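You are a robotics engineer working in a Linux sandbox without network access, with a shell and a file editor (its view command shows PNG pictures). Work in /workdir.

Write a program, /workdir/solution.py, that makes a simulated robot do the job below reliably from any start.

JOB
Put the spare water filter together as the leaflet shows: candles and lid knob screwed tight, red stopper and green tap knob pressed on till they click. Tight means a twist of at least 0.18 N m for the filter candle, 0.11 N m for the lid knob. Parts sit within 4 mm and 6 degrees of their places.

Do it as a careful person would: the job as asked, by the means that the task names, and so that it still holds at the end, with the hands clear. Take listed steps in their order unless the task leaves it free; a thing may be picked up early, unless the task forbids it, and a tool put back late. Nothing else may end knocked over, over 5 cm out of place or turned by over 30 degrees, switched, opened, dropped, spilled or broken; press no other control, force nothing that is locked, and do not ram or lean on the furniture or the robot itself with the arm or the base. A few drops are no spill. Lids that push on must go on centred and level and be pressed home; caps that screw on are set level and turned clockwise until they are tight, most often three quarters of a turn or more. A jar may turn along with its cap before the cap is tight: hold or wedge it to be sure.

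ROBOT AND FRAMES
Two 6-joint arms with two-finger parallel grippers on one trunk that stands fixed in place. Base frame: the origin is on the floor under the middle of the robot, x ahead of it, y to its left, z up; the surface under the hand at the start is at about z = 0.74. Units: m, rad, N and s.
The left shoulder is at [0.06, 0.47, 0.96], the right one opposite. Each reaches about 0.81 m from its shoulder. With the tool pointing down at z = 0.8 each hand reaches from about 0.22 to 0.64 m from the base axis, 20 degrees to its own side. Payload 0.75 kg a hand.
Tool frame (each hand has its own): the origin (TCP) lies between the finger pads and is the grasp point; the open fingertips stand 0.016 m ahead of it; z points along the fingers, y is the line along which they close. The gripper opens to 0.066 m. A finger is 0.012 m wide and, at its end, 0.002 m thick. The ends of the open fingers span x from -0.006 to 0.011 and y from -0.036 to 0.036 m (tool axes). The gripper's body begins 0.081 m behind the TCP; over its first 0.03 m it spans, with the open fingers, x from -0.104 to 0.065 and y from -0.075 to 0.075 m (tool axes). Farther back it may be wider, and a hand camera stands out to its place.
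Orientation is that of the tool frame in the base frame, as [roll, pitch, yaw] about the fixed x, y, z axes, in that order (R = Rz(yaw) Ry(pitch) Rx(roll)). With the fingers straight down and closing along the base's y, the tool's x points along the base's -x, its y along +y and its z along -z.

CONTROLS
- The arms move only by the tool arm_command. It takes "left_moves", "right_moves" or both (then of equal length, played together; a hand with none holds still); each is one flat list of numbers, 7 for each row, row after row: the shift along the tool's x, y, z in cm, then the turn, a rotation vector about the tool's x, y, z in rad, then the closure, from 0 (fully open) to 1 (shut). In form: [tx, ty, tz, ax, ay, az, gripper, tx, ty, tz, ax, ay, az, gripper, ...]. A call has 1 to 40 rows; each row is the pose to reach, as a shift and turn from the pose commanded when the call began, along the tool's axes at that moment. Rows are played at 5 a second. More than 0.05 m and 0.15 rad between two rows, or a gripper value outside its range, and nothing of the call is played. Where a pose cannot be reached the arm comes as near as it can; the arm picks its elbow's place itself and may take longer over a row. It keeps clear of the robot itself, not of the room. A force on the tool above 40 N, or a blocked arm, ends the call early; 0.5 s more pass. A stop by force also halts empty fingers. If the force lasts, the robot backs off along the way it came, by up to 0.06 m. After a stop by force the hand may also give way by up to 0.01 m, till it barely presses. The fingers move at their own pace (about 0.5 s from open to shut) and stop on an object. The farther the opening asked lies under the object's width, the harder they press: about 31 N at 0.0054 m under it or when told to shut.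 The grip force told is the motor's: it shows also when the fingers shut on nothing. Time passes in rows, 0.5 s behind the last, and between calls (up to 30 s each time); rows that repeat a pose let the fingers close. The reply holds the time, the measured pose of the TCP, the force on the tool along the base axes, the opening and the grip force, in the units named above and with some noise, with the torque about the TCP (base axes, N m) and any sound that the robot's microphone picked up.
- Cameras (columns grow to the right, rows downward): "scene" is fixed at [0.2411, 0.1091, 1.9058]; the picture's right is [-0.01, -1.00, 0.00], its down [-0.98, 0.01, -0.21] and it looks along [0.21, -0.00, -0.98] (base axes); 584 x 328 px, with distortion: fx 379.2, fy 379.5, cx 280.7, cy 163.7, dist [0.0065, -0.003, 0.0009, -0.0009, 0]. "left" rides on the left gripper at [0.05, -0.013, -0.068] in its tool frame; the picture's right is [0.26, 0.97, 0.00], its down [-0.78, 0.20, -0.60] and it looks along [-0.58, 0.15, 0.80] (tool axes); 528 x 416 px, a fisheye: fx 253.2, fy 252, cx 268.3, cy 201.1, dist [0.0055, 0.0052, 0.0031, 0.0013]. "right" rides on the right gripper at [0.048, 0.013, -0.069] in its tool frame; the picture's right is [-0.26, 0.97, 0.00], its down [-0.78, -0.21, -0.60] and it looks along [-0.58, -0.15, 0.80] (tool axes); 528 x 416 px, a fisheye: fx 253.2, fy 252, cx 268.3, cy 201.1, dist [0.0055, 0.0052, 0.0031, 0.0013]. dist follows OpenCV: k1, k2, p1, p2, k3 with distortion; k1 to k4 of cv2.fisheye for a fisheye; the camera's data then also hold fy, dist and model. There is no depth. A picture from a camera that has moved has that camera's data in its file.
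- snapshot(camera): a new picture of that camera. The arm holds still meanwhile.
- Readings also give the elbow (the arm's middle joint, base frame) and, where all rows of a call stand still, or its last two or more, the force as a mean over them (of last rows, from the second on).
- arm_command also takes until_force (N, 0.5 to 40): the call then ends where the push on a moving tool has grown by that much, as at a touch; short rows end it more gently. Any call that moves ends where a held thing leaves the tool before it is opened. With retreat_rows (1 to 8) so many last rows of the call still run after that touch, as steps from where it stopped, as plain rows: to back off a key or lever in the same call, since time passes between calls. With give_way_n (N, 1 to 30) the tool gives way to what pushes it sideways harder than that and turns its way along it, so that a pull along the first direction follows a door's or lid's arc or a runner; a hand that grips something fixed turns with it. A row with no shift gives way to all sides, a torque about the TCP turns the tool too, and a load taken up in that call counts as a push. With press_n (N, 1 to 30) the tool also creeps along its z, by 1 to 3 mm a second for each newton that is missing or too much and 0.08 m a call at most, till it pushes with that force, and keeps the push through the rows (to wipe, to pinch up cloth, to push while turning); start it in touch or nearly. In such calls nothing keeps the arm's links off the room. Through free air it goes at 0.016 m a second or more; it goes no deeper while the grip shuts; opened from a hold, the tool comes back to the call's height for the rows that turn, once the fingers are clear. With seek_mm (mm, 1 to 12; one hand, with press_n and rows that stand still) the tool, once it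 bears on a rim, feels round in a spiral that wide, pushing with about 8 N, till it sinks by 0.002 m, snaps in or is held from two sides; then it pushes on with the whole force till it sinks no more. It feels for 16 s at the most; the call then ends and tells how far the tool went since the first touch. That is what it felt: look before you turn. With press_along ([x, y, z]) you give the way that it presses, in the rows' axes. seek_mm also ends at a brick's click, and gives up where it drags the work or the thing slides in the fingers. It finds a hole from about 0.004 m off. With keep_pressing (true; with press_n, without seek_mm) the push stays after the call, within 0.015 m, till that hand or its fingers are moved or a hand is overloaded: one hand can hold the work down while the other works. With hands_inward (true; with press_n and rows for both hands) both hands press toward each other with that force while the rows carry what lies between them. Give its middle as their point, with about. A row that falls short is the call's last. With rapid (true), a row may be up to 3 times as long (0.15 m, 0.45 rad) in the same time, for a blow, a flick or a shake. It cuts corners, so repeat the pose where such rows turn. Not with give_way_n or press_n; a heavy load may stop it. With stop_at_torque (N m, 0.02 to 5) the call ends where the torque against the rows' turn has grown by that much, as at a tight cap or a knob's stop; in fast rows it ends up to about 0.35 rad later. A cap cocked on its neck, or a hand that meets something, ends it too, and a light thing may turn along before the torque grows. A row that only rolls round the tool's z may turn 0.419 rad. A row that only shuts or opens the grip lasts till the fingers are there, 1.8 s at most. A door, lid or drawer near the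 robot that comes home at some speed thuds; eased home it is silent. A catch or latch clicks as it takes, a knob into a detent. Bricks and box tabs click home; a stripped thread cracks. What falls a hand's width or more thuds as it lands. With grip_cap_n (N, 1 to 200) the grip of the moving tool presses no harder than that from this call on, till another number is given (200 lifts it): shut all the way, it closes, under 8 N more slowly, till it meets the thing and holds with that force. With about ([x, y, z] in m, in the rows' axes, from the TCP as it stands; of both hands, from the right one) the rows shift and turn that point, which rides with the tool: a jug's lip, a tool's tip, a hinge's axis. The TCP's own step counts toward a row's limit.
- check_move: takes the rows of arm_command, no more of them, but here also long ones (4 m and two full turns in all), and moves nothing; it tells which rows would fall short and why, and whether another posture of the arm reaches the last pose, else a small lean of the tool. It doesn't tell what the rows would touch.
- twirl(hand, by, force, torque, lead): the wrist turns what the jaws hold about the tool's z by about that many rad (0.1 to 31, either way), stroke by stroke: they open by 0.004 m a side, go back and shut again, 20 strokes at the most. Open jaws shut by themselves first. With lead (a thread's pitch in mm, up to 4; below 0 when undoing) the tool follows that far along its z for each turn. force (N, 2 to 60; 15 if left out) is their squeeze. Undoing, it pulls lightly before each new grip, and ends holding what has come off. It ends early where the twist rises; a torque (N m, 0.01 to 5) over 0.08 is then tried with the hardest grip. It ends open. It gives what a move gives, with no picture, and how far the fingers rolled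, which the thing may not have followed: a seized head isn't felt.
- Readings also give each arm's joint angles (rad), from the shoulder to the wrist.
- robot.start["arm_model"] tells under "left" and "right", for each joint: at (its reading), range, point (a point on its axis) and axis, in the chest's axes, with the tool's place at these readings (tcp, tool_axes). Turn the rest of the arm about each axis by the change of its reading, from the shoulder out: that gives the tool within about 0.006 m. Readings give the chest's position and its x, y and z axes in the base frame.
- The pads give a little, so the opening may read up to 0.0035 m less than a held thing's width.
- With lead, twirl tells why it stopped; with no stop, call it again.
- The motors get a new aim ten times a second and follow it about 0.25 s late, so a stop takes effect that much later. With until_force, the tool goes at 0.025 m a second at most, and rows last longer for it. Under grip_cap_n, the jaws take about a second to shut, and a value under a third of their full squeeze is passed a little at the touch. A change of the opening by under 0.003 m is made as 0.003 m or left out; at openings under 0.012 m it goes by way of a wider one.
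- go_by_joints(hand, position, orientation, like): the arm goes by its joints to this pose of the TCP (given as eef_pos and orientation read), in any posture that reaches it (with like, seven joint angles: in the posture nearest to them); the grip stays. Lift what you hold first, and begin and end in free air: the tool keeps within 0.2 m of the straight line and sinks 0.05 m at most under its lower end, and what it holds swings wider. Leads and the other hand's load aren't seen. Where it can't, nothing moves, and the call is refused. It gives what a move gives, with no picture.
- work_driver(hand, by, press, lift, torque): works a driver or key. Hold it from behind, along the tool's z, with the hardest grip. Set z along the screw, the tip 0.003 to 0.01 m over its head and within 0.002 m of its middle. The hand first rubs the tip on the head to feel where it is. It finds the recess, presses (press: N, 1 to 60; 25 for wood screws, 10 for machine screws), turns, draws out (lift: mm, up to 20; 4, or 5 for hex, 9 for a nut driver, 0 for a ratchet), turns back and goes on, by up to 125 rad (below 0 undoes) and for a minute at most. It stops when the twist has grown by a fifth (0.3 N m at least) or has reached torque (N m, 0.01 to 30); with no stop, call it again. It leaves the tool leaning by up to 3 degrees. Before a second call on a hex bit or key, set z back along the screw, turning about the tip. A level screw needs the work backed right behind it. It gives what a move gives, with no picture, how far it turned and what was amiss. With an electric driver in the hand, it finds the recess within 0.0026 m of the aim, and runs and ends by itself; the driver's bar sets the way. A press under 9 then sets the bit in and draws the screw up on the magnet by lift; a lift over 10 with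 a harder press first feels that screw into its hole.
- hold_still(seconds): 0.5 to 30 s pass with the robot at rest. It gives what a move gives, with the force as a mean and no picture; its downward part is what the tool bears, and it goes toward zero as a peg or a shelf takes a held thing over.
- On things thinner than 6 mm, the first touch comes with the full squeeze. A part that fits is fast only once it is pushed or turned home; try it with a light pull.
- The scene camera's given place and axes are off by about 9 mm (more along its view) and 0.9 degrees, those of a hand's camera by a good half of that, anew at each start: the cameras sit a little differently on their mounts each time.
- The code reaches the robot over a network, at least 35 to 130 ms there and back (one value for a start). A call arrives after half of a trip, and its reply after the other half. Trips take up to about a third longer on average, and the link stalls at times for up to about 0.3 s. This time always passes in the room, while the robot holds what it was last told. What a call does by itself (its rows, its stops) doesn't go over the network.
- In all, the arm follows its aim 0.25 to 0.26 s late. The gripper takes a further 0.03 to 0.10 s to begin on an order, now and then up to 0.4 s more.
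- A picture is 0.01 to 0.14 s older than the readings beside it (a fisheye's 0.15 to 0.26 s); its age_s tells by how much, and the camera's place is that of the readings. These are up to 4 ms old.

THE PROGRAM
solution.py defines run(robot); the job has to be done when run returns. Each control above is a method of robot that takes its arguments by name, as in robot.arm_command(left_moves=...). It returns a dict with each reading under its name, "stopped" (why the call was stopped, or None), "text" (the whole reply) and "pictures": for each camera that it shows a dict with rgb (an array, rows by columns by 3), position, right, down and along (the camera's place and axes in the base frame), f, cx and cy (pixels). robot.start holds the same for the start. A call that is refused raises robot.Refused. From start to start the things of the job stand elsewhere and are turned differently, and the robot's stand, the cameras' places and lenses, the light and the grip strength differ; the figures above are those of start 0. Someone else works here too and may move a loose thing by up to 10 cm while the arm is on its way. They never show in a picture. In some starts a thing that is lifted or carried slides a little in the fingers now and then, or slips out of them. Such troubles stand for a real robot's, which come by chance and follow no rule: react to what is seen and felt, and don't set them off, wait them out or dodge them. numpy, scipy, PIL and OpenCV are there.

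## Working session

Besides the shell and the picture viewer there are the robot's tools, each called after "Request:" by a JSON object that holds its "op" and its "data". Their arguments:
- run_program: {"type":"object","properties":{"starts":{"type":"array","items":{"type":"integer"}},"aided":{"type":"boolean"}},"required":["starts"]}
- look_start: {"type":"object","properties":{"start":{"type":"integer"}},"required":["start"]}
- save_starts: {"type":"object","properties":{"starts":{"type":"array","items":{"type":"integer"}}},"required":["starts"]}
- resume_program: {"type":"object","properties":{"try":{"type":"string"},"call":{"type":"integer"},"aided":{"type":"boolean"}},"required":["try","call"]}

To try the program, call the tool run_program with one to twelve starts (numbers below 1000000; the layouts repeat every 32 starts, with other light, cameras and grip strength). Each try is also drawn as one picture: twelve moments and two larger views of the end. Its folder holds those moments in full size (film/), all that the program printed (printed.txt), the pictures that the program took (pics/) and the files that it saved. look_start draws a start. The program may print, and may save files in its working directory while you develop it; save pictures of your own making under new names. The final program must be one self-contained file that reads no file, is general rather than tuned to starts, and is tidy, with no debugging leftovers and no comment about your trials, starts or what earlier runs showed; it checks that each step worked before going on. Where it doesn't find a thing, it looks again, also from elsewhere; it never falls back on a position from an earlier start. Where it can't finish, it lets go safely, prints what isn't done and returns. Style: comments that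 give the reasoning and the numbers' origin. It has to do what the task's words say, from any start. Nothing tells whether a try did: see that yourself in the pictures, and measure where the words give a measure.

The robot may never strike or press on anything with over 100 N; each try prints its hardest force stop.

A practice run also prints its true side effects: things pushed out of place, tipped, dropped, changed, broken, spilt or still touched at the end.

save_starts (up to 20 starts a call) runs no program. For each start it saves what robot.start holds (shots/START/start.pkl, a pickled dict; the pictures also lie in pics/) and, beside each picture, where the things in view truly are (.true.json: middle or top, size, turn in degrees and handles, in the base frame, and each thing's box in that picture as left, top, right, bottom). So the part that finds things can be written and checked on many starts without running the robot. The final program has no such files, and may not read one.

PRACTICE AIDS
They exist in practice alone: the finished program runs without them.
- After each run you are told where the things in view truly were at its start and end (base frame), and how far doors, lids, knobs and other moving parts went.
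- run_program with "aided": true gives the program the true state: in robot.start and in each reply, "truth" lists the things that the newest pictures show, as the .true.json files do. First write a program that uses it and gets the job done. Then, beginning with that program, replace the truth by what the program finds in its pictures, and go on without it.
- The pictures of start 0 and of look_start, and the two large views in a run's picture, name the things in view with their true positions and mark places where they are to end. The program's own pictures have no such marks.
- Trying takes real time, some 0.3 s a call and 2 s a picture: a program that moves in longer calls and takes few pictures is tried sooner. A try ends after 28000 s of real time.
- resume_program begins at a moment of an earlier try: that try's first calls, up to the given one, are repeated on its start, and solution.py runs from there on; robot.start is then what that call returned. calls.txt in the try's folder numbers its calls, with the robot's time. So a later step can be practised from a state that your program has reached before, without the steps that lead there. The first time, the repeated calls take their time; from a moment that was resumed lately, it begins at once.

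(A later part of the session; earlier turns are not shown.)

```bash
cd /workdir && grep -A2 "left the tool" runs/03[0-3]*/log.txt runs/02[89]*/log.txt | grep -v MISHAP.*left.the.tool | cut -c6-200; echo; for f in runs/03[1-3]*/log.txt; do grep -B1 -m1 "turn q5.*lid knob in" $f | head -1 | awk '{printf "%s ", $3}'; done; echo;  for f in runs/03[1-3]*/log.txt; do grep -B1 "turn q5" $f | grep "lower.*candle in upper" | awk '{printf "%s ", $3}'; done; echo; grep -h "MISHAP" runs/03[0-3]*/log.txt runs/02[89]*/log.txt | sed 's/^\[[0-9]*\] //; s/row [0-9]*//' | cut -c1-90 | sort | uniq -c | sort -rn
```

```text
030_start116/log.txt:[258]    >> arm_command {} heard: thud | stopped in row 5 (left hand): the held thing left the tool
030_start116/log.txt-[258]    MOVED filter lid [0.364 0.434 0.788] [0.362 0.431 0.762] hands [0.14 0.99]
030_start116/log.txt-[261] DROP lid h 0.12 lean 1 [(array([-0.001, -0.007,  0.022]), 0)] ['thud']

031_start106/log.txt:[741]    >> arm_command {} stopped in row 3 (right hand): the held thing left the tool
031_start106/log.txt-[743] MISHAP the seal slipped out of the fingers; trying again
031_start106/log.txt-[761]  find_again seal 1.9 1.1 0.1

031_start109/log.txt:[479]    >> arm_command {} stops so far: 2, the hardest at 43 N | stopped in row 6 (left hand): the held thing left the tool
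031_start109/log.txt-[479]    MOVED mineral cartridge [0.469 0.316 0.802] [0.57  0.344 0.762] hands [0.19 0.96]
031_start109/log.txt-[479]    MOVED filter collar [0.544 0.169 0.75 ] [0.548 0.153 0.75 ] hands [0.25 0.79]
031_start109/log.txt-[480]    MOVED mineral cartridge [0.57  0.344 0.762] [0.614 0.44  0.762] hands [0.24 1.06]
031_start109/log.txt-[481]    MOVED mineral cartridge [0.614 0.44  0.762] [0.67  0.56  0.762] hands [0.36 1.18]

031_start109/log.txt:[792]    >> arm_command {} stops so far: 2, the hardest at 43 N | stopped in row 7 (right hand): the held thing left the tool
031_start109/log.txt-[792]    MOVED upper chamber [ 0.624 -0.274  0.805] [ 0.574 -0.396  0.795] hands [1.   0.17]
031_start109/log.txt-[792]    MOVED filter candle [ 0.452 -0.366  0.757] [ 0.437 -0.367  0.757] hands [0.95 0.24]

031_start116/log.txt:[1265]    >> arm_command {} stopped in row 1 (right hand): the held thing left the tool
031_start116/log.txt-[1266] MISHAP the cartridge slipped out of the fingers; trying again
031_start116/log.txt-[1284]  find_again cartridge -0.9 -0.1 0.3 tilt 0/180

031_start120/log.txt:[944]    >> arm_command {} stopped in row 6 (right hand): the held thing left the tool
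031_start120/log.txt-[944]    MOVED filter candle [ 0.495 -0.398  0.784] [ 0.558 -0.437  0.757] hands [1.04 0.15]
031_start120/log.txt-[959]  find_again candle -1.2 -0.7 0.2 tilt 92/92
031_start120/log.txt-[959]  next_move candle right lean 2 cost 11.3 from [ 0.556 -0.443] -> None [ 0.561 -0.433  0.758]

031_start120/log.txt:[1176]    >> arm_command {} stopped in row 6 (right hand): the held thing left the tool
031_start120/log.txt-[1191]  find_again candle -1.6 -1.4 0.2 tilt 92/92
031_start120/log.txt-[1191]  next_move candle right lean 47 cost 8.4 from [ 0.624 -0.338] -> holder [ 0.364 -0.352  0.748]

032_start139/log.txt:[680]    >> arm_command {} stopped in row 6 (right hand): the held thing left the tool
032_start139/log.txt-[680]    MOVED candle seal [ 0.649 -0.522  0.777] [ 0.571 -0.544  0.745] hands [1.15 0.16]
032_start139/log.txt-[708]   saw seal 0.3 0.8 0.1 tilt 2/180 score 0.52 n 136 moved 0.1/2.0
032_start139/log.txt-[708]  find_again seal 0.2 0.9 0.0 tilt 0/180

033_start143/log.txt:[878]    >> arm_command {} heard: thud | stopped in row 8 (right hand): the held thing left the tool
033_start143/log.txt-[878]    MOVED candle seal [ 0.575 -0.389  0.745] [ 0.683 -0.297  0.745] hands [0.97 0.29]
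033_start143/log.txt-[904]   saw seal -1.9 -2.2 0.1 tilt 3/0 score 0.67 n 142 moved 0.1/3.0
033_start143/log.txt-[904]  find_again seal -2.0 -2.2 0.0

033_start147/log.txt:[119]    >> arm_command {} stopped in row 7 (left hand): the held thing left the tool
033_start147/log.txt-[119]    MOVED lid knob [0.297 0.425 0.777] [0.323 0.439 0.751] hands [0.14 1.  ]
033_start147/log.txt-[148]   saw lid knob -4.4 0.1 3.4 tilt 3/180 score 0.91 n 70 moved 3.6/2.6
033_start147/log.txt-[148]  find_again lid knob -4.7 0.3 -0.1 tilt 0/180

033_start149/log.txt:[681]    >> arm_command {} heard: thud | stopped in row 10 (right hand): the held thing left the tool
033_start149/log.txt-[681]    MOVED candle seal [ 0.344 -0.062  0.87 ] [ 0.443 -0.126  0.745] hands [0.74 0.28]
033_start149/log.txt-[709]   saw seal -1.7 -0.1 0.7 tilt 2/180 score 0.51 n 120 moved 0.6/1.9
033_start149/log.txt-[709]  find_again seal -1.6 -0.2 0.1 tilt 0/180

033_start149/log.txt:[784]    >> arm_command {} stopped in row 8 (right hand): the held thing left the tool
033_start149/log.txt-[797]  lower 5.2 F 6 held seal -10.1 -4.9 -12.1 tilt 2/112 | seal in upper chamber: 19.4 -7.0 21.0 tilt 112 yaw 0/-93
033_start149/log.txt-[797] MISHAP the seal slipped out of the fingers; trying again

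029_start102/log.txt:[893]    >> arm_command {} stopped in row 7 (right hand): the held thing left the tool
029_start102/log.txt-[893]    MOVED filter candle [ 0.314 -0.4    0.815] [ 0.378 -0.373  0.758] hands [0.94 0.2 ]
029_start102/log.txt-[909]  find_again candle 2.3 -0.1 0.3 tilt 92/91
029_start102/log.txt-[909]  next_move candle right lean 42 cost 8.4 from [ 0.383 -0.37 ] -> holder [ 0.32  -0.396  0.748]

029_start118/log.txt:[1587]    >> arm_command {} stopped in row 5 (left hand): the held thing left the tool
029_start118/log.txt-[1601]  find_again lid -6.9 -0.4 0.0
029_start118/log.txt-[1601]  next_move lid left lean 20 cost 2.0 from [0.372 0.338] -> upper chamber [ 0.348 -0.072  0.949]

029_start118/log.txt:[1632]    >> arm_command {} heard: thud | stopped in row 11 (left hand): the held thing left the tool
029_start118/log.txt-[1632]    MOVED filter lid [0.369 0.332 0.962] [0.401 0.196 0.762] hands [0.24 0.79]
029_start118/log.txt-[1645]  find_again lid -5.6 0.0 -0.1
029_start118/log.txt-[1645]  next_move lid left lean 20 cost 2.0 from [0.399 0.204] -> upper chamber [ 0.347 -0.072  0.949]

029_start97/log.txt:[797]    >> arm_command {} heard: thud | stopped in row 11 (right hand): the held thing left the tool
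029_start97/log.txt-[797]    MOVED candle seal [ 0.335 -0.045  0.87 ] [0.597 0.113 0.758] hands [0.62 0.41]
029_start97/log.txt-[798]    MOVED candle seal [0.597 0.113 0.758] [0.636 0.498 0.758] hands [0.52 0.76]
029_start97/log.txt-[799]    >> arm_command {} heard: thud, thud, thud

9.2 10.0 9.4 9.0 9.0 9.4 9.7 9.6 9.0 9.6 8.9 9.4 9.2 9.3 8.4 9.2 7.9 9.5 10.0 9.0 9.6 9.0 19.1 8.0 9.2 8.8 
8.5 9.0 8.7 9.4 8.8 9.2 8.4 9.1 8.2 9.1 8.4 8.9 8.5 8.6 8.7 9.5 8.4 8.3 8.7 9.5 8.5 8.8 8.5 9.1 9.2 8.5 8.7 8.6 8.3 8.6 8.4 8.2 8.4 8.7 9.2 8.8 9.3 9.4 8.4 8.6 8.0 8.6 8.1 8.4 7.8 9.4 8.3 8.7 8.0 8.6 9.7 8.5 8.9 9.1 8.2 8.8 
     19 MISHAP dev slip; trying again
      7 MISHAP the right arm was stopped: stopped in  (right hand): the held thing left the tool; 
      7 MISHAP the lid knob was not where it had been; trying again
      7 MISHAP the candle does not go in; trying again
      5 MISHAP the lid is not where it was; trying again
      5 MISHAP the hand met something on its way to the stopper; trying again
      5 MISHAP the fingers did not close on the stopper; trying again
      4 MISHAP the tap knob does not go in; trying again
      4 MISHAP the seal was not where it had been; trying again
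      4 MISHAP the left arm was stopped: stopped in  (left hand): the held thing left the tool; th
      4 MISHAP the crock is not where it was; trying again
      4 MISHAP the cartridge does not go in; trying again
      4 MISHAP the candle lies awkwardly in the hand; trying again
      4 MISHAP something is under the tap knob; trying again
      3 MISHAP the upper chamber is not where it was; trying again
      3 MISHAP the hand met something on its way to the seal; trying again
      3 MISHAP the crock was not where it had been; trying again
      2 MISHAP the upper chamber was not where it had been; trying again
      2 MISHAP the tap knob did not click; trying again
      2 MISHAP the stopper did not click; trying again
      2 MISHAP the seal slipped out of the fingers; trying again
      2 MISHAP the lid knob is not where it was; trying again
      2 MISHAP the fingers did not close on the seal; trying again
      2 MISHAP the fingers did not close on the lid knob; trying again
      2 MISHAP the collar was not where it had been; trying again
      2 MISHAP something is under the candle; trying again
      2 MISHAP nothing is under the stopper; trying again
      1 MISHAP the tap knob was not where it had been; trying again
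      1 MISHAP the stopper was not where it had been; trying again
      1 MISHAP the stopper does not go in; trying again
      1 MISHAP the lid was not where it had been; trying again
      1 MISHAP the lid knob slipped out of the fingers; trying again
      1 MISHAP the left arm was stopped: stopped in  (left hand): the force on the tool passed its
      1 MISHAP the hand met something on its way to the lid; trying again
      1 MISHAP the hand met something on its way to the candle; trying again
      1 MISHAP the fingers did not close on the tap knob; trying again
      1 MISHAP the fingers did not close on the lid; trying again
      1 MISHAP the fingers did not close on the candle; trying again
      1 MISHAP the cartridge was not where it had been; trying again
      1 MISHAP the cartridge slipped out of the fingers; trying again
      1 MISHAP the cartridge sits askew; trying again
      1 MISHAP the candle was not where it had been; trying again
      1 MISHAP something is under the cartridge; trying again
      1 MISHAP nothing is under the upper chamber; trying again
      1 MISHAP nothing is under the candle; trying again
```

```bash
cd /workdir && grep -B1 "slide accepted" runs/03[1-3]*/log.txt runs/02[89]*/log.txt | grep "saw held" | cut -c6-170; echo; grep -h "saw held seal" runs/03[1-3]*/log.txt runs/02[89]*/log.txt | awk '{for(i=1;i<=NF;i++) if($i=="moved") print $(i+1), $7}' | sort -n | tail -25 | tr '\n' ';'; echo; awk -F'[][]' '($2>=1555 && $2<=1600)' runs/033_start150/log.txt | cut -c1-210
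```

```text
031_start106/log.txt-[328]   saw held collar -1.6 0.5 1.2 tilt 2/1 score 0.83 n 52 moved 1.1/2.4
031_start106/log.txt-[1040]   saw held candle 0.4 -2.0 0.2 tilt 3/4 score 0.50 n 113 moved 2.9/2.5
031_start107/log.txt-[437]   saw held upper chamber -1.1 2.2 1.6 yaw -0.5 tilt 2/1 score 0.78 n 78 moved 8.9/1.4
031_start107/log.txt-[522]   saw held stopper -2.2 0.4 -0.8 tilt 1/1 score 0.56 n 18 moved 1.0/1.1
031_start107/log.txt-[573]   saw held stopper -1.9 1.4 -0.0 tilt 1/1 score 0.61 n 25 moved 0.9/0.7
031_start107/log.txt-[1376]   saw held lid knob 0.1 0.8 1.5 tilt 1/1 score 0.45 n 42 moved 1.3/0.3
031_start109/log.txt-[1134]   saw held stopper -0.3 1.7 -1.5 tilt 1/1 score 0.63 n 22 moved 2.3/0.7
031_start109/log.txt-[1169]   saw held stopper -1.9 2.3 -5.7 tilt 2/3 score 0.53 n 18 moved 2.3/0.9
031_start110/log.txt-[476]   saw held stopper -0.0 -1.2 0.6 tilt 93/93 score 0.73 n 73 moved 1.0/4.0
031_start110/log.txt-[700]   saw held seal -0.3 0.7 1.2 tilt 1/1 score 0.30 n 57 moved 2.5/0.6
031_start112/log.txt-[1163]   saw held candle 1.2 -2.1 -0.3 tilt 2/1 score 0.58 n 76 moved 0.6/1.7
031_start114/log.txt-[944]   saw held candle -0.7 0.1 -1.3 tilt 0/1 score 0.64 n 72 moved 4.5/0.3
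031_start116/log.txt-[363]   saw held cartridge -1.0 2.2 3.1 tilt 3/178 score 0.75 n 115 moved 6.4/3.0
031_start116/log.txt-[632]   saw held cartridge -0.4 0.1 4.1 tilt 3/177 score 0.72 n 107 moved 1.0/2.0
031_start116/log.txt-[872]   saw held cartridge -0.8 -2.1 4.2 tilt 2/177 score 0.75 n 108 moved 2.1/1.4
031_start116/log.txt-[1217]   saw held cartridge -1.6 -0.6 4.7 tilt 1/178 score 0.78 n 108 moved 1.8/2.4
031_start116/log.txt-[1317]   saw held cartridge 0.6 -1.0 20.5 tilt 3/178 score 0.62 n 116 moved 2.0/0.7
031_start116/log.txt-[1331]   saw held cartridge 1.6 -0.8 3.7 tilt 2/178 score 0.78 n 116 moved 6.0/2.1
031_start117/log.txt-[465]   saw held upper chamber -1.4 -2.0 1.9 yaw 0.2 tilt 1/2 score 0.72 n 68 moved 2.0/1.8
031_start117/log.txt-[557]   saw held stopper 1.0 -3.1 0.0 tilt 0/2 score 0.63 n 21 moved 0.7/0.5
031_start117/log.txt-[602]   saw held stopper -2.7 -0.4 -0.3 tilt 1/1 score 0.63 n 23 moved 1.3/0.7
031_start119/log.txt-[775]   saw held tap knob 2.3 1.3 0.2 tilt 0/91 score 0.64 n 37 moved 1.6/0.1
031_start119/log.txt-[1326]   saw held tap knob 1.4 1.3 1.0 tilt 1/89 score 0.62 n 39 moved 2.6/0.0
031_start120/log.txt-[419]   saw held collar -2.1 1.1 2.9 score 0.91 n 71 moved 4.1/2.1
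031_start120/log.txt-[705]   saw held stopper -2.0 0.7 -0.3 tilt 3/1 score 0.63 n 15 moved 1.1/2.9
031_start120/log.txt-[1573]   saw held lid knob -0.0 2.0 1.0 tilt 1/1 score 0.61 n 43 moved 1.6/0.1
031_start121/log.txt-[989]   saw held candle -2.3 -3.0 1.3 tilt 92/91 score 0.60 n 145 moved 1.5/1.0
031_start123/log.txt-[674]   saw held stopper -0.2 0.9 -2.4 tilt 1/1 score 0.71 n 21 moved 1.5/0.7
032_start129/log.txt-[201]   saw held tap knob -0.6 0.3 -0.2 tilt 26/26 score 0.44 n 27 moved 3.1/0.1
032_start129/log.txt-[701]   saw held stopper 0.6 -2.4 -0.7 tilt 98/98 score 0.62 n 28 moved 1.8/0.5
032_start129/log.txt-[732]   saw held stopper -0.1 -0.4 1.0 tilt 95/96 score 0.53 n 19 moved 1.4/2.9
032_start129/log.txt-[775]   saw held stopper 0.2 0.2 -0.5 tilt 1/1 score 0.49 n 18 moved 0.5/1.3
032_start129/log.txt-[828]   saw held stopper -1.3 0.5 -0.7 score 0.64 n 26 moved 1.1/0.7
032_start129/log.txt-[1454]   saw held lid -0.8 -0.6 0.2 tilt 1/1 score 0.67 n 107 moved 3.6/0.7
032_start130/log.txt-[832]   saw held candle -1.2 -0.1 -0.6 score 0.60 n 74 moved 0.4/0.9
032_start131/log.txt-[169]   saw held lid knob 2.2 -0.9 2.2 score 0.69 n 44 moved 4.0/0.2
032_start132/log.txt-[328]   saw held cartridge 2.4 0.3 0.9 score 0.73 n 100 moved 1.4/0.5
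032_start132/log.txt-[705]   saw held stopper -0.2 0.4 -3.2 score 0.70 n 22 moved 2.2/0.8
032_start135/log.txt-[569]   saw held stopper 1.7 0.4 -3.6 tilt 91/91 score 0.71 n 20 moved 0.6/6.5
032_start135/log.txt-[667]   saw held stopper -2.0 0.6 0.3 tilt 1/1 score 0.56 n 24 moved 1.4/0.5
032_start136/log.txt-[403]   saw held collar -0.4 2.1 -0.4 tilt 2/3 score 0.78 n 45 moved 3.1/1.4
032_start136/log.txt-[486]   saw held upper chamber 0.2 0.5 2.2 yaw -0.4 tilt 1/1 score 0.76 n 76 moved 5.9/1.9
032_start138/log.txt-[538]   saw held stopper -0.1 -0.8 2.0 tilt 90/100 score 0.61 n 32 moved 0.7/7.4
032_start139/log.txt-[401]   saw held collar -2.0 1.7 0.4 tilt 1/1 score 0.82 n 61 moved 4.0/1.1
032_start139/log.txt-[478]   saw held upper chamber -1.1 1.9 0.3 yaw 1.1 tilt 1/2 score 0.72 n 77 moved 3.8/2.7
032_start139/log.txt-[619]   saw held stopper -0.4 1.9 -0.8 tilt 1/1 score 0.59 n 26 moved 1.3/0.8
032_start139/log.txt-[800]   saw held seal 0.3 1.9 -0.7 tilt 1/4 score 0.69 n 70 moved 1.5/1.0
032_start139/log.txt-[893]   saw held candle -0.5 2.4 -0.9 tilt 89/87 score 0.64 n 80 moved 2.4/2.5
032_start139/log.txt-[1100]   saw held candle -0.6 0.3 -1.0 tilt 0/1 score 0.73 n 69 moved 1.4/0.3
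033_start141/log.txt-[642]   saw held stopper -0.7 0.6 -1.9 score 0.66 n 25 moved 1.2/0.7
033_start143/log.txt-[178]   saw held candle -5.0 2.4 -0.9 tilt 92/90 score 0.64 n 104 moved 1.3/1.4
033_start143/log.txt-[815]   saw held stopper -1.8 2.1 -2.5 tilt 0/1 score 0.52 n 32 moved 1.1/0.8
033_start143/log.txt-[1114]   saw held candle -3.9 0.6 -2.0 score 0.67 n 79 moved 4.0/1.3
033_start143/log.txt-[1578]   saw held lid knob -0.3 2.0 1.6 score 0.33 n 49 moved 1.3/0.4
033_start144/log.txt-[563]   saw held stopper -1.1 1.4 -0.4 tilt 0/1 score 0.62 n 18 moved 1.4/0.9
033_start144/log.txt-[777]   saw held candle 0.2 -0.9 -0.6 tilt 1/1 score 0.63 n 67 moved 1.7/1.4
033_start145/log.txt-[752]   saw held stopper -0.1 1.7 -3.5 tilt 0/1 score 0.68 n 20 moved 1.9/0.8
033_start146/log.txt-[552]   saw held stopper -2.4 0.2 -1.0 tilt 0/1 score 0.62 n 29 moved 1.0/0.6
033_start146/log.txt-[1323]   saw held lid knob -0.6 -0.8 1.5 score 0.47 n 50 moved 0.9/0.3
033_start147/log.txt-[484]   saw held upper chamber -0.9 0.1 2.7 yaw -0.7 tilt 0/2 score 0.65 n 75 moved 1.9/2.6
033_start147/log.txt-[579]   saw held stopper 1.3 -1.0 0.4 tilt 4/3 score 0.49 n 18 moved 0.9/3.7
033_start147/log.txt-[817]   saw held candle 2.3 -2.3 -0.4 tilt 1/2 score 0.62 n 77 moved 0.7/1.2
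033_start147/log.txt-[1267]   saw held lid knob 0.2 -1.1 3.4 tilt 0/173 score 0.29 n 39 moved 2.5/0.1
033_start148/log.txt-[237]   saw held tap knob -0.7 -0.0 -0.7 tilt 1/1 score 0.53 n 31 moved 1.4/0.1
033_start148/log.txt-[302]   saw held cartridge 0.3 -0.5 1.0 tilt 3/3 score 0.78 n 105 moved 2.4/2.7
033_start148/log.txt-[358]   saw held collar -0.4 0.8 1.4 tilt 2/2 score 0.75 n 58 moved 7.1/1.6
033_start148/log.txt-[434]   saw held upper chamber 0.6 -1.4 1.1 yaw -1.7 tilt 2/2 score 0.67 n 105 moved 4.2/3.2
033_start148/log.txt-[515]   saw held stopper 0.7 0.9 -1.1 tilt 92/94 score 0.62 n 71 moved 2.1/5.8
033_start148/log.txt-[667]   saw held seal -0.6 -0.4 0.1 tilt 1/1 score 0.42 n 59 moved 1.9/0.2
033_start148/log.txt-[892]   saw held candle -0.7 -0.2 0.7 tilt 0/1 score 0.49 n 99 moved 6.0/0.1
033_start148/log.txt-[990]   saw held candle 0.5 0.7 0.9 tilt 95/94 score 0.52 n 105 moved 1.5/3.5
033_start148/log.txt-[1251]   saw held lid -0.5 0.1 -0.2 tilt 2/2 score 0.75 n 99 moved 0.8/2.0
033_start149/log.txt-[357]   saw held collar -1.7 -0.4 0.5 tilt 1/1 score 0.71 n 106 moved 0.6/0.5
033_start149/log.txt-[562]   saw held stopper -2.1 0.3 -2.3 tilt 1/1 score 0.62 n 20 moved 1.4/0.7
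033_start150/log.txt-[380]   saw held collar -3.7 -1.8 3.4 tilt 2/0 score 0.87 n 47 moved 1.3/2.1
033_start150/log.txt-[663]   saw held stopper 2.8 -0.7 1.1 tilt 96/92 score 0.61 n 33 moved 1.8/1.4
033_start150/log.txt-[770]   saw held stopper -2.5 -1.6 -0.7 score 0.51 n 26 moved 0.6/0.3
033_start150/log.txt-[941]   saw held candle 4.1 -1.3 0.1 tilt 88/86 score 0.78 n 92 moved 1.7/3.9
033_start151/log.txt-[413]   saw held upper chamber 0.5 -0.1 2.4 yaw -0.0 tilt 2/4 score 0.67 n 70 moved 1.9/2.0
033_start151/log.txt-[586]   saw held stopper -0.9 2.3 -2.2 tilt 1/2 score 0.65 n 24 moved 1.9/0.8
029_start100/log.txt-[682]   saw held stopper 1.3 -0.7 -0.0 tilt 3/1 score 0.38 n 30 moved 1.4/2.8
029_start101/log.txt-[649]   saw held stopper 1.5 0.4 1.2 tilt 4/1 score 0.60 n 20 moved 2.4/4.6
029_start102/log.txt-[346]   saw held collar -2.9 -0.2 0.3 score 0.71 n 69 moved 2.9/0.9
029_start102/log.txt-[415]   saw held upper chamber -1.5 -0.1 1.2 yaw 2.2 tilt 2/2 score 0.66 n 114 moved 3.9/3.7
029_start102/log.txt-[499]   saw held stopper 2.6 0.3 -1.4 tilt 92/94 score 0.47 n 68 moved 2.1/5.4
029_start102/log.txt-[600]   saw held stopper -1.9 1.1 0.9 tilt 4/1 score 0.47 n 20 moved 1.8/4.5
029_start102/log.txt-[1283]   saw held lid -2.4 0.2 -0.7 tilt 2/2 score 0.55 n 107 moved 0.5/1.9
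029_start103/log.txt-[538]   saw held stopper 0.5 0.4 -2.1 tilt 2/3 score 0.40 n 21 moved 1.3/2.1
029_start103/log.txt-[586]   saw held stopper -1.2 1.7 0.1 tilt 3/2 score 0.56 n 25 moved 2.0/3.5
029_start118/log.txt-[358]   saw held collar -3.9 -0.7 2.6 tilt 2/1 score 0.68 n 34 moved 3.0/2.1
029_start118/log.txt-[688]   saw held stopper -1.6 -0.3 3.2 tilt 5/1 score 0.45 n 26 moved 4.2/5.6
029_start118/log.txt-[953]   saw held stopper -0.2 -0.5 0.6 tilt 4/6 score 0.56 n 28 moved 2.1/4.0
029_start118/log.txt-[1683]   saw held lid -3.1 -0.9 -0.6 tilt 1/1 score 0.52 n 70 moved 3.0/0.7
029_start97/log.txt-[123]   saw held lid knob -1.3 0.2 2.5 tilt 1/1 score 0.44 n 42 moved 1.1/1.6
029_start97/log.txt-[252]   saw held cartridge -0.9 2.3 0.3 score 0.50 n 103 moved 1.6/0.4
029_start97/log.txt-[668]   saw held stopper 0.2 0.4 1.2 tilt 5/1 score 0.45 n 34 moved 2.5/5.1
029_start98/log.txt-[808]   saw held candle -1.1 0.4 -0.9 score 0.58 n 81 moved 0.5/1.4

2.5/0.6 1.2;2.6/0.3 -0.6;2.6/0.4 1.3;2.6/0.5 -0.7;2.7/0.3 0.1;2.8/0.1 0.7;2.8/0.4 -0.7;2.8/0.5 0.1;2.9/0.3 0.0;2.9/0.3 0.3;3.0/0.3 -0.8;3.0/0.3 0.0;3.1/0.4 0.0;3.3/0.3 0.0;3.3/0.4 -0.2;3.5/0.2 -0.5;3.5/0.3 -0.5;3.5/0.4 0.1;3.6/0.4 0.2;3.8/0.2 -0.4;4.2/0.1 -0.7;4.3/0.2 0.4;4.3/0.5 0.2;4.4/0.4 0.9;4.5/0.0 0.2;
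[1557]  close lid knob w 30.8 relax moved [-0.  -0.4 -1.4] close moved [-0.6 -0.7  0.4] F 0
[1557]     turn q5 -2.60 twist 0.006 F [-2 -2  0] off [ 0.   0.  -0.1] w 30.8 | lid knob in lid: 0.0 0.0 45.0 tilt 0 yaw -127/-52
[1558]     turn q5 -2.60 twist 0.020 F [ 2  3 14] off [ 0.  -0.3 -0.2] w 30.8 | lid knob in lid: 0.0 0.0 45.0 tilt 0 yaw -127/-52
[1559]     turn q5 -1.08 twist -0.001 F [ 3  2 19] off [ 0.6 -0.7 -0.9] w 30.8 | lid knob in lid: 0.0 0.0 45.0 tilt 0 yaw 146/-52
[1560]     turn q5 0.45 twist 0.035 F [ 2  2 18] off [ 0.3 -1.3 -1.2] w 30.7 | lid knob in lid: 0.0 0.0 44.0 tilt 0 yaw 57/-52
[1561]     turn q5 1.79 twist 0.001 F [ 0 -1 15] off [-0.1 -1.4 -1.6] w 30.7 | lid knob in lid: 0.0 0.0 44.0 tilt 0 yaw -18/-52
[1562]     turn q5 1.90 twist 0.029 F [ 1  1 18] off [-0.1 -1.3 -1.7] w 30.7 | lid knob in lid: 0.0 0.0 44.0 tilt 0 yaw -25/-52
[1563]     turn q5 2.00 twist 0.112 F [ 0 -1 15] off [-0.2 -1.4 -1.7] w 30.7 | lid knob in lid: 0.0 0.0 44.0 tilt 0 yaw -30/-52
[1564]     turn q5 2.05 twist 0.139 F [ 2  1 18] off [-0.1 -1.3 -1.7] w 30.7 | lid knob in lid: 0.0 0.0 44.0 tilt 0 yaw -33/-52
[1565]     turn q5 2.09 twist 0.147 F [ 1  2 16] off [-0.2 -1.3 -1.8] w 30.7 | lid knob in lid: -0.6 -0.8 44.0 tilt 0 yaw -35/-52
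[1566]     turn q5 2.12 twist 0.122 F [ 2  1 18] off [-0.3 -1.3 -1.8] w 30.7 | lid knob in lid: 0.0 0.0 44.0 tilt 0 yaw -37/-52
[1567]     turn q5 2.18 twist 0.122 F [ 1 -1 16] off [-0.4 -1.2 -2.7] w 30.6 | lid knob in lid: 0.0 0.0 44.0 tilt 0 yaw -38/-52
[1568]     turn q5 2.24 twist 0.044 F [ 2  3 17] off [-0.3 -1.3 -3.8] w 30.4 | lid knob in lid: 0.0 0.0 44.0 tilt 0 yaw -38/-52
[1569]     turn q5 2.32 twist 0.184 F [ 2  1 14] off [-0.5 -1.8 -7.4] w 28.1 | lid knob in lid: 0.0 0.0 44.0 tilt 0 yaw -38/-52
[1573]  let_go lid knob -1.2 -1.0 0.6 lid knob in lid: 0.0 0.0 44.0 tilt 0 yaw -38/-52
[1573] MISHAP the lid knob slipped out of the fingers; trying again
[1581]   saw lid knob -0.6 -2.4 -2.0 score 0.55 n 38 moved 3.0/0.1
[1585]  lower -0.0 F -1
[1587]  close lid knob w 30.7 relax moved [0. 0. 0.] close moved [ 0.2  0.2 -0.2] F 4
[1587]  grasp lid knob width 30.7 tool miss [ 0.8  0.2 -0.3]
[1587]     turn q5 0.63 twist -0.001 F [1 3 4] off [0. 0. 0.] w 30.7 | lid knob in lid: 0.0 0.0 44.0 tilt 0 yaw -38/-51
[1588]     turn q5 0.63 twist -0.042 F [ 2  3 17] off [ 0.1 -0.1  0. ] w 30.6 | lid knob in lid: 0.0 0.0 44.0 tilt 0 yaw -38/-51
[1589]     turn q5 0.73 twist 0.096 F [ 2  3 18] off [-0.1 -0.3 -1.1] w 30.2 | lid knob in lid: 0.0 0.0 44.0 tilt 0 yaw -38/-51
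[1590]     turn q5 0.78 twist 0.204 F [ 2  3 16] off [-0.1 -0.4 -1.4] w 30.2 | lid knob in lid: 0.0 0.0 44.0 tilt 0 yaw -40/-51
[1591]     turn q5 0.81 twist 0.174 F [ 2  4 17] off [-0.2 -0.5 -1.5] w 30.1 | lid knob in lid: 0.0 0.0 44.0 tilt 0 yaw -41/-51
[1592]     turn q5 0.83 twist 0.186 F [ 3  3 17] off [-0.1 -0.5 -1.6] w 30.1 | lid knob in lid: 0.0 0.0 44.0 tilt 0 yaw -42/-51
[1593]     turn q5 0.87 twist 0.202 F [ 2  0 15] off [-0.2 -0.6 -1.6] w 30.1 | lid knob in lid: 0.0 0.0 44.0 tilt 0 yaw -44/-51
[1594]     turn q5 0.89 twist 0.176 F [ 2  2 17] off [-0.2 -0.6 -1.6] w 30.1 | lid knob in lid: 0.0 0.0 44.0 tilt 0 yaw -45/-51
[1595]     turn q5 0.93 twist 0.213 F [ 2  3 18] off [-0.2 -0.7 -1.5] w 30.1 | lid knob in lid: 0.0 0.0 44.0 tilt 0 yaw -47/-52
[1596]     turn q5 0.95 twist 0.211 F [ 2  1 16] off [-0.2 -0.7 -1.5] w 30.1 | lid knob in lid: 0.0 0.0 44.0 tilt 0 yaw -49/-52
[1597]  screw True turned 24.9 twist 0.245
[1600]  let_go lid knob -1.2 -0.0 0.6 lid knob in lid: 0.0 0.0 44.0 tilt 0 yaw -50/-52
[1600] STACK [341. -81.] -106.0 t0 | cartridge -1 -1 60 | collar -1 -1 122 | chamber 0 -2 169 y2 | lid 2 -1 232 | seal 30 -12 130 | seal -30 -14 130 | knob 1 -120 66 | stopper -1 34 146 | knob 2 -1 254 | candle
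[1600] CHECKPOINT 14 t=2198 real=3658 in calls=3460 cpu=97 mem=419
[1600] STEP centre the lid
```

```bash
cd /workdir && grep -h "lower.*seal in upper" runs/03[1-3]*/log.txt runs/02[89]*/log.txt | sed 's/.*lower \([-0-9.]*\) F \([-0-9]*\).*chamber: \([-0-9.]*\) \([-0-9.]*\) \([-0-9.]*\) tilt \([0-9]*\).*/\1 \3 \4 \5 \6/' | awk '{dx=($2<0?$2+30:$2-30); printf "%s off%.1f z%s t%s; ", $1, sqrt(dx*dx+($3+12)^2), $4, $5}' | tr ';' '\n' | sort -n | tr '\n' ';'; echo; grep -h "next_move seal.*upper" runs/03[1-3]*/log.txt | awk '{print $6, $8}' | sort | uniq -c | sort -rn | head -30 | tr '\n' ';'; grep -B14 "seal slipped" runs/031_start106/log.txt | cut -c1-200
```

```text
 ; 3.9 off0.5 z8.0 t1; 4.1 off1.7 z8.0 t2; 4.3 off0.5 z9.0 t1; 4.4 off0.7 z8.0 t1; 4.4 off0.8 z8.0 t0; 4.4 off0.8 z8.0 t1; 4.4 off0.8 z8.0 t2; 4.5 off0.2 z8.0 t1; 4.5 off0.4 z8.0 t1; 4.5 off1.7 z8.0 t0; 4.6 off0.7 z8.0 t0; 4.6 off0.8 z10.0 t3; 4.6 off1.1 z8.0 t1; 4.6 off1.4 z8.0 t0;4.6 off0.5 z8.0 t0; 4.7 off0.6 z8.0 t0; 4.7 off0.6 z8.0 t1; 4.7 off0.6 z8.0 t1; 4.7 off1.7 z8.0 t2; 4.8 off0.5 z8.0 t0; 4.8 off0.8 z8.0 t1; 4.8 off1.1 z9.0 t2; 4.9 off0.7 z9.0 t1; 4.9 off1.5 z8.0 t1; 5.0 off0.4 z8.0 t2; 5.0 off0.4 z8.0 t2; 5.0 off0.7 z8.0 t1; 5.0 off0.9 z8.0 t0; 5.0 off0.9 z9.0 t1; 5.1 off0.8 z9.0 t1; 5.1 off1.4 z8.0 t1; 5.2 off0.4 z9.0 t1; 5.2 off0.5 z10.0 t1; 5.2 off0.6 z8.0 t1; 5.2 off0.6 z8.0 t1; 5.2 off0.8 z9.0 t2; 5.2 off1.1 z9.0 t1; 5.2 off1.3 z9.0 t1; 5.2 off1.5 z10.0 t2; 5.2 off11.7 z21.0 t112; 5.3 off0.5 z9.0 t1; 5.3 off0.8 z9.0 t2; 5.3 off1.0 z9.0 t178; 5.3 off1.2 z9.0 t0; 5.3 off1.2 z9.0 t0; 5.3 off1.2 z9.0 t1; 5.4 off0.5 z8.0 t1; 5.4 off0.8 z8.0 t1; 5.4 off0.8 z9.0 t1; 5.4 off0.9 z9.0 t0; 5.5 off0.8 z8.0 t0; 5.5 off0.9 z9.0 t1; 5.5 off1.0 z9.0 t1; 5.6 off0.5 z9.0 t1; 5.6 off0.5 z9.0 t3; 5.6 off0.6 z9.0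 t2; 5.6 off0.8 z9.0 t0; 5.6 off0.8 z9.0 t2; 5.7 off0.6 z9.0 t1; 5.7 off1.1 z9.0 t0; 5.7 off1.2 z9.0 t2; 5.8 off0.3 z9.0 t2; 5.8 off0.5 z9.0 t1; 5.8 off0.6 z9.0 t2; 5.9 off0.9 z9.0 t1; 5.9 off1.3 z10.0 t1; 6.0 off0.1 z10.0 t1; 6.0 off0.4 z9.0 t1; 6.0 off0.5 z9.0 t1; 6.0 off0.6 z10.0 t1; 6.1 off0.3 z9.0 t0; 6.1 off0.5 z10.0 t2; 6.1 off0.8 z9.0 t1; 6.1 off1.3 z10.0 t1; 6.2 off2.1 z10.0 t2; 6.3 off0.4 z11.0 t0; 6.5 off0.9 z10.0 t1; 6.6 off0.5 z10.0 t1; 6.6 off0.7 z10.0 t3; 6.6 off0.9 z10.0 t1; 6.6 off1.7 z10.0 t1; 6.8 off0.8 z11.0 t1; 6.8 off1.5 z10.0 t1; 6.9 off0.6 z11.0 t1; 7.0 off0.9 z10.0 t1; 7.0 off0.9 z10.0 t1; 7.1 off0.3 z10.0 t1; 7.2 off0.4 z11.0 t2; 7.3 off0.4 z11.0 t1; 7.4 off0.6 z11.0 t0; 7.6 off0.9 z11.0 t5; 7.8 off0.6 z12.0 t1; 7.8 off1.2 z11.0 t1; 8.3 off1.5 z12.0 t1; 8.8 off1.3 z12.0 t1;
     53 0 1.6;      7 0 1.7;      3 0 1.8;      1 5 3.6;      1 5 2.6;      1 0 1.9;[685]   saw upper chamber -1.9 -0.4 1.3 yaw 0.9 score 0.53 n 124 moved 0.6/0.1
[705]  lower 4.6 F 9 held seal -1.3 -1.2 0.5 | seal in upper chamber: -29.5 -11.8 8.0 tilt 0 yaw -30/81
[708]  let_go seal -2.0 -1.0 0.9 seal in upper chamber: -29.4 -12.8 8.0 tilt 0 yaw -29/81
[722]   saw upper chamber -1.8 -0.3 1.4 yaw 1.1 score 0.56 n 267 moved 0.2/0.2
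[722]   saw seal -2.0 -0.0 1.0 score 0.35 n 101 moved 0.7/0.0
[722] STACK [322. -79.] 81.0 t0 | cartridge -1 -1 60 | collar -0 1 122 | chamber -0 2 169 y0 | seal -30 -10 130 | knob -0 -120 66 | stopper 0 38 146
[722] CHECKPOINT 8 t=967 real=1030 in calls=754 cpu=71 mem=405
[722] STEP put the second seal on
[722]  next_move seal right lean 10 cost 6.3 from [ 0.688 -0.444] -> None [ 0.6  -0.44  0.74]
[733]   saw seal 1.7 0.3 2.2 score 0.61 n 70 moved 2.5/0.1
[738]  lower -0.8 F 1
[740]  close seal w 6.5 relax moved [1.5 0.2 2.9] close moved [ 1.4 -2.5  1.2] F 2
[740]  grasp seal width 6.5 tool miss [ 1.  -0.8  3.3]
[741]    >> arm_command {} stopped in row 3 (right hand): the held thing left the tool
[743] MISHAP the seal slipped out of the fingers; trying again
```

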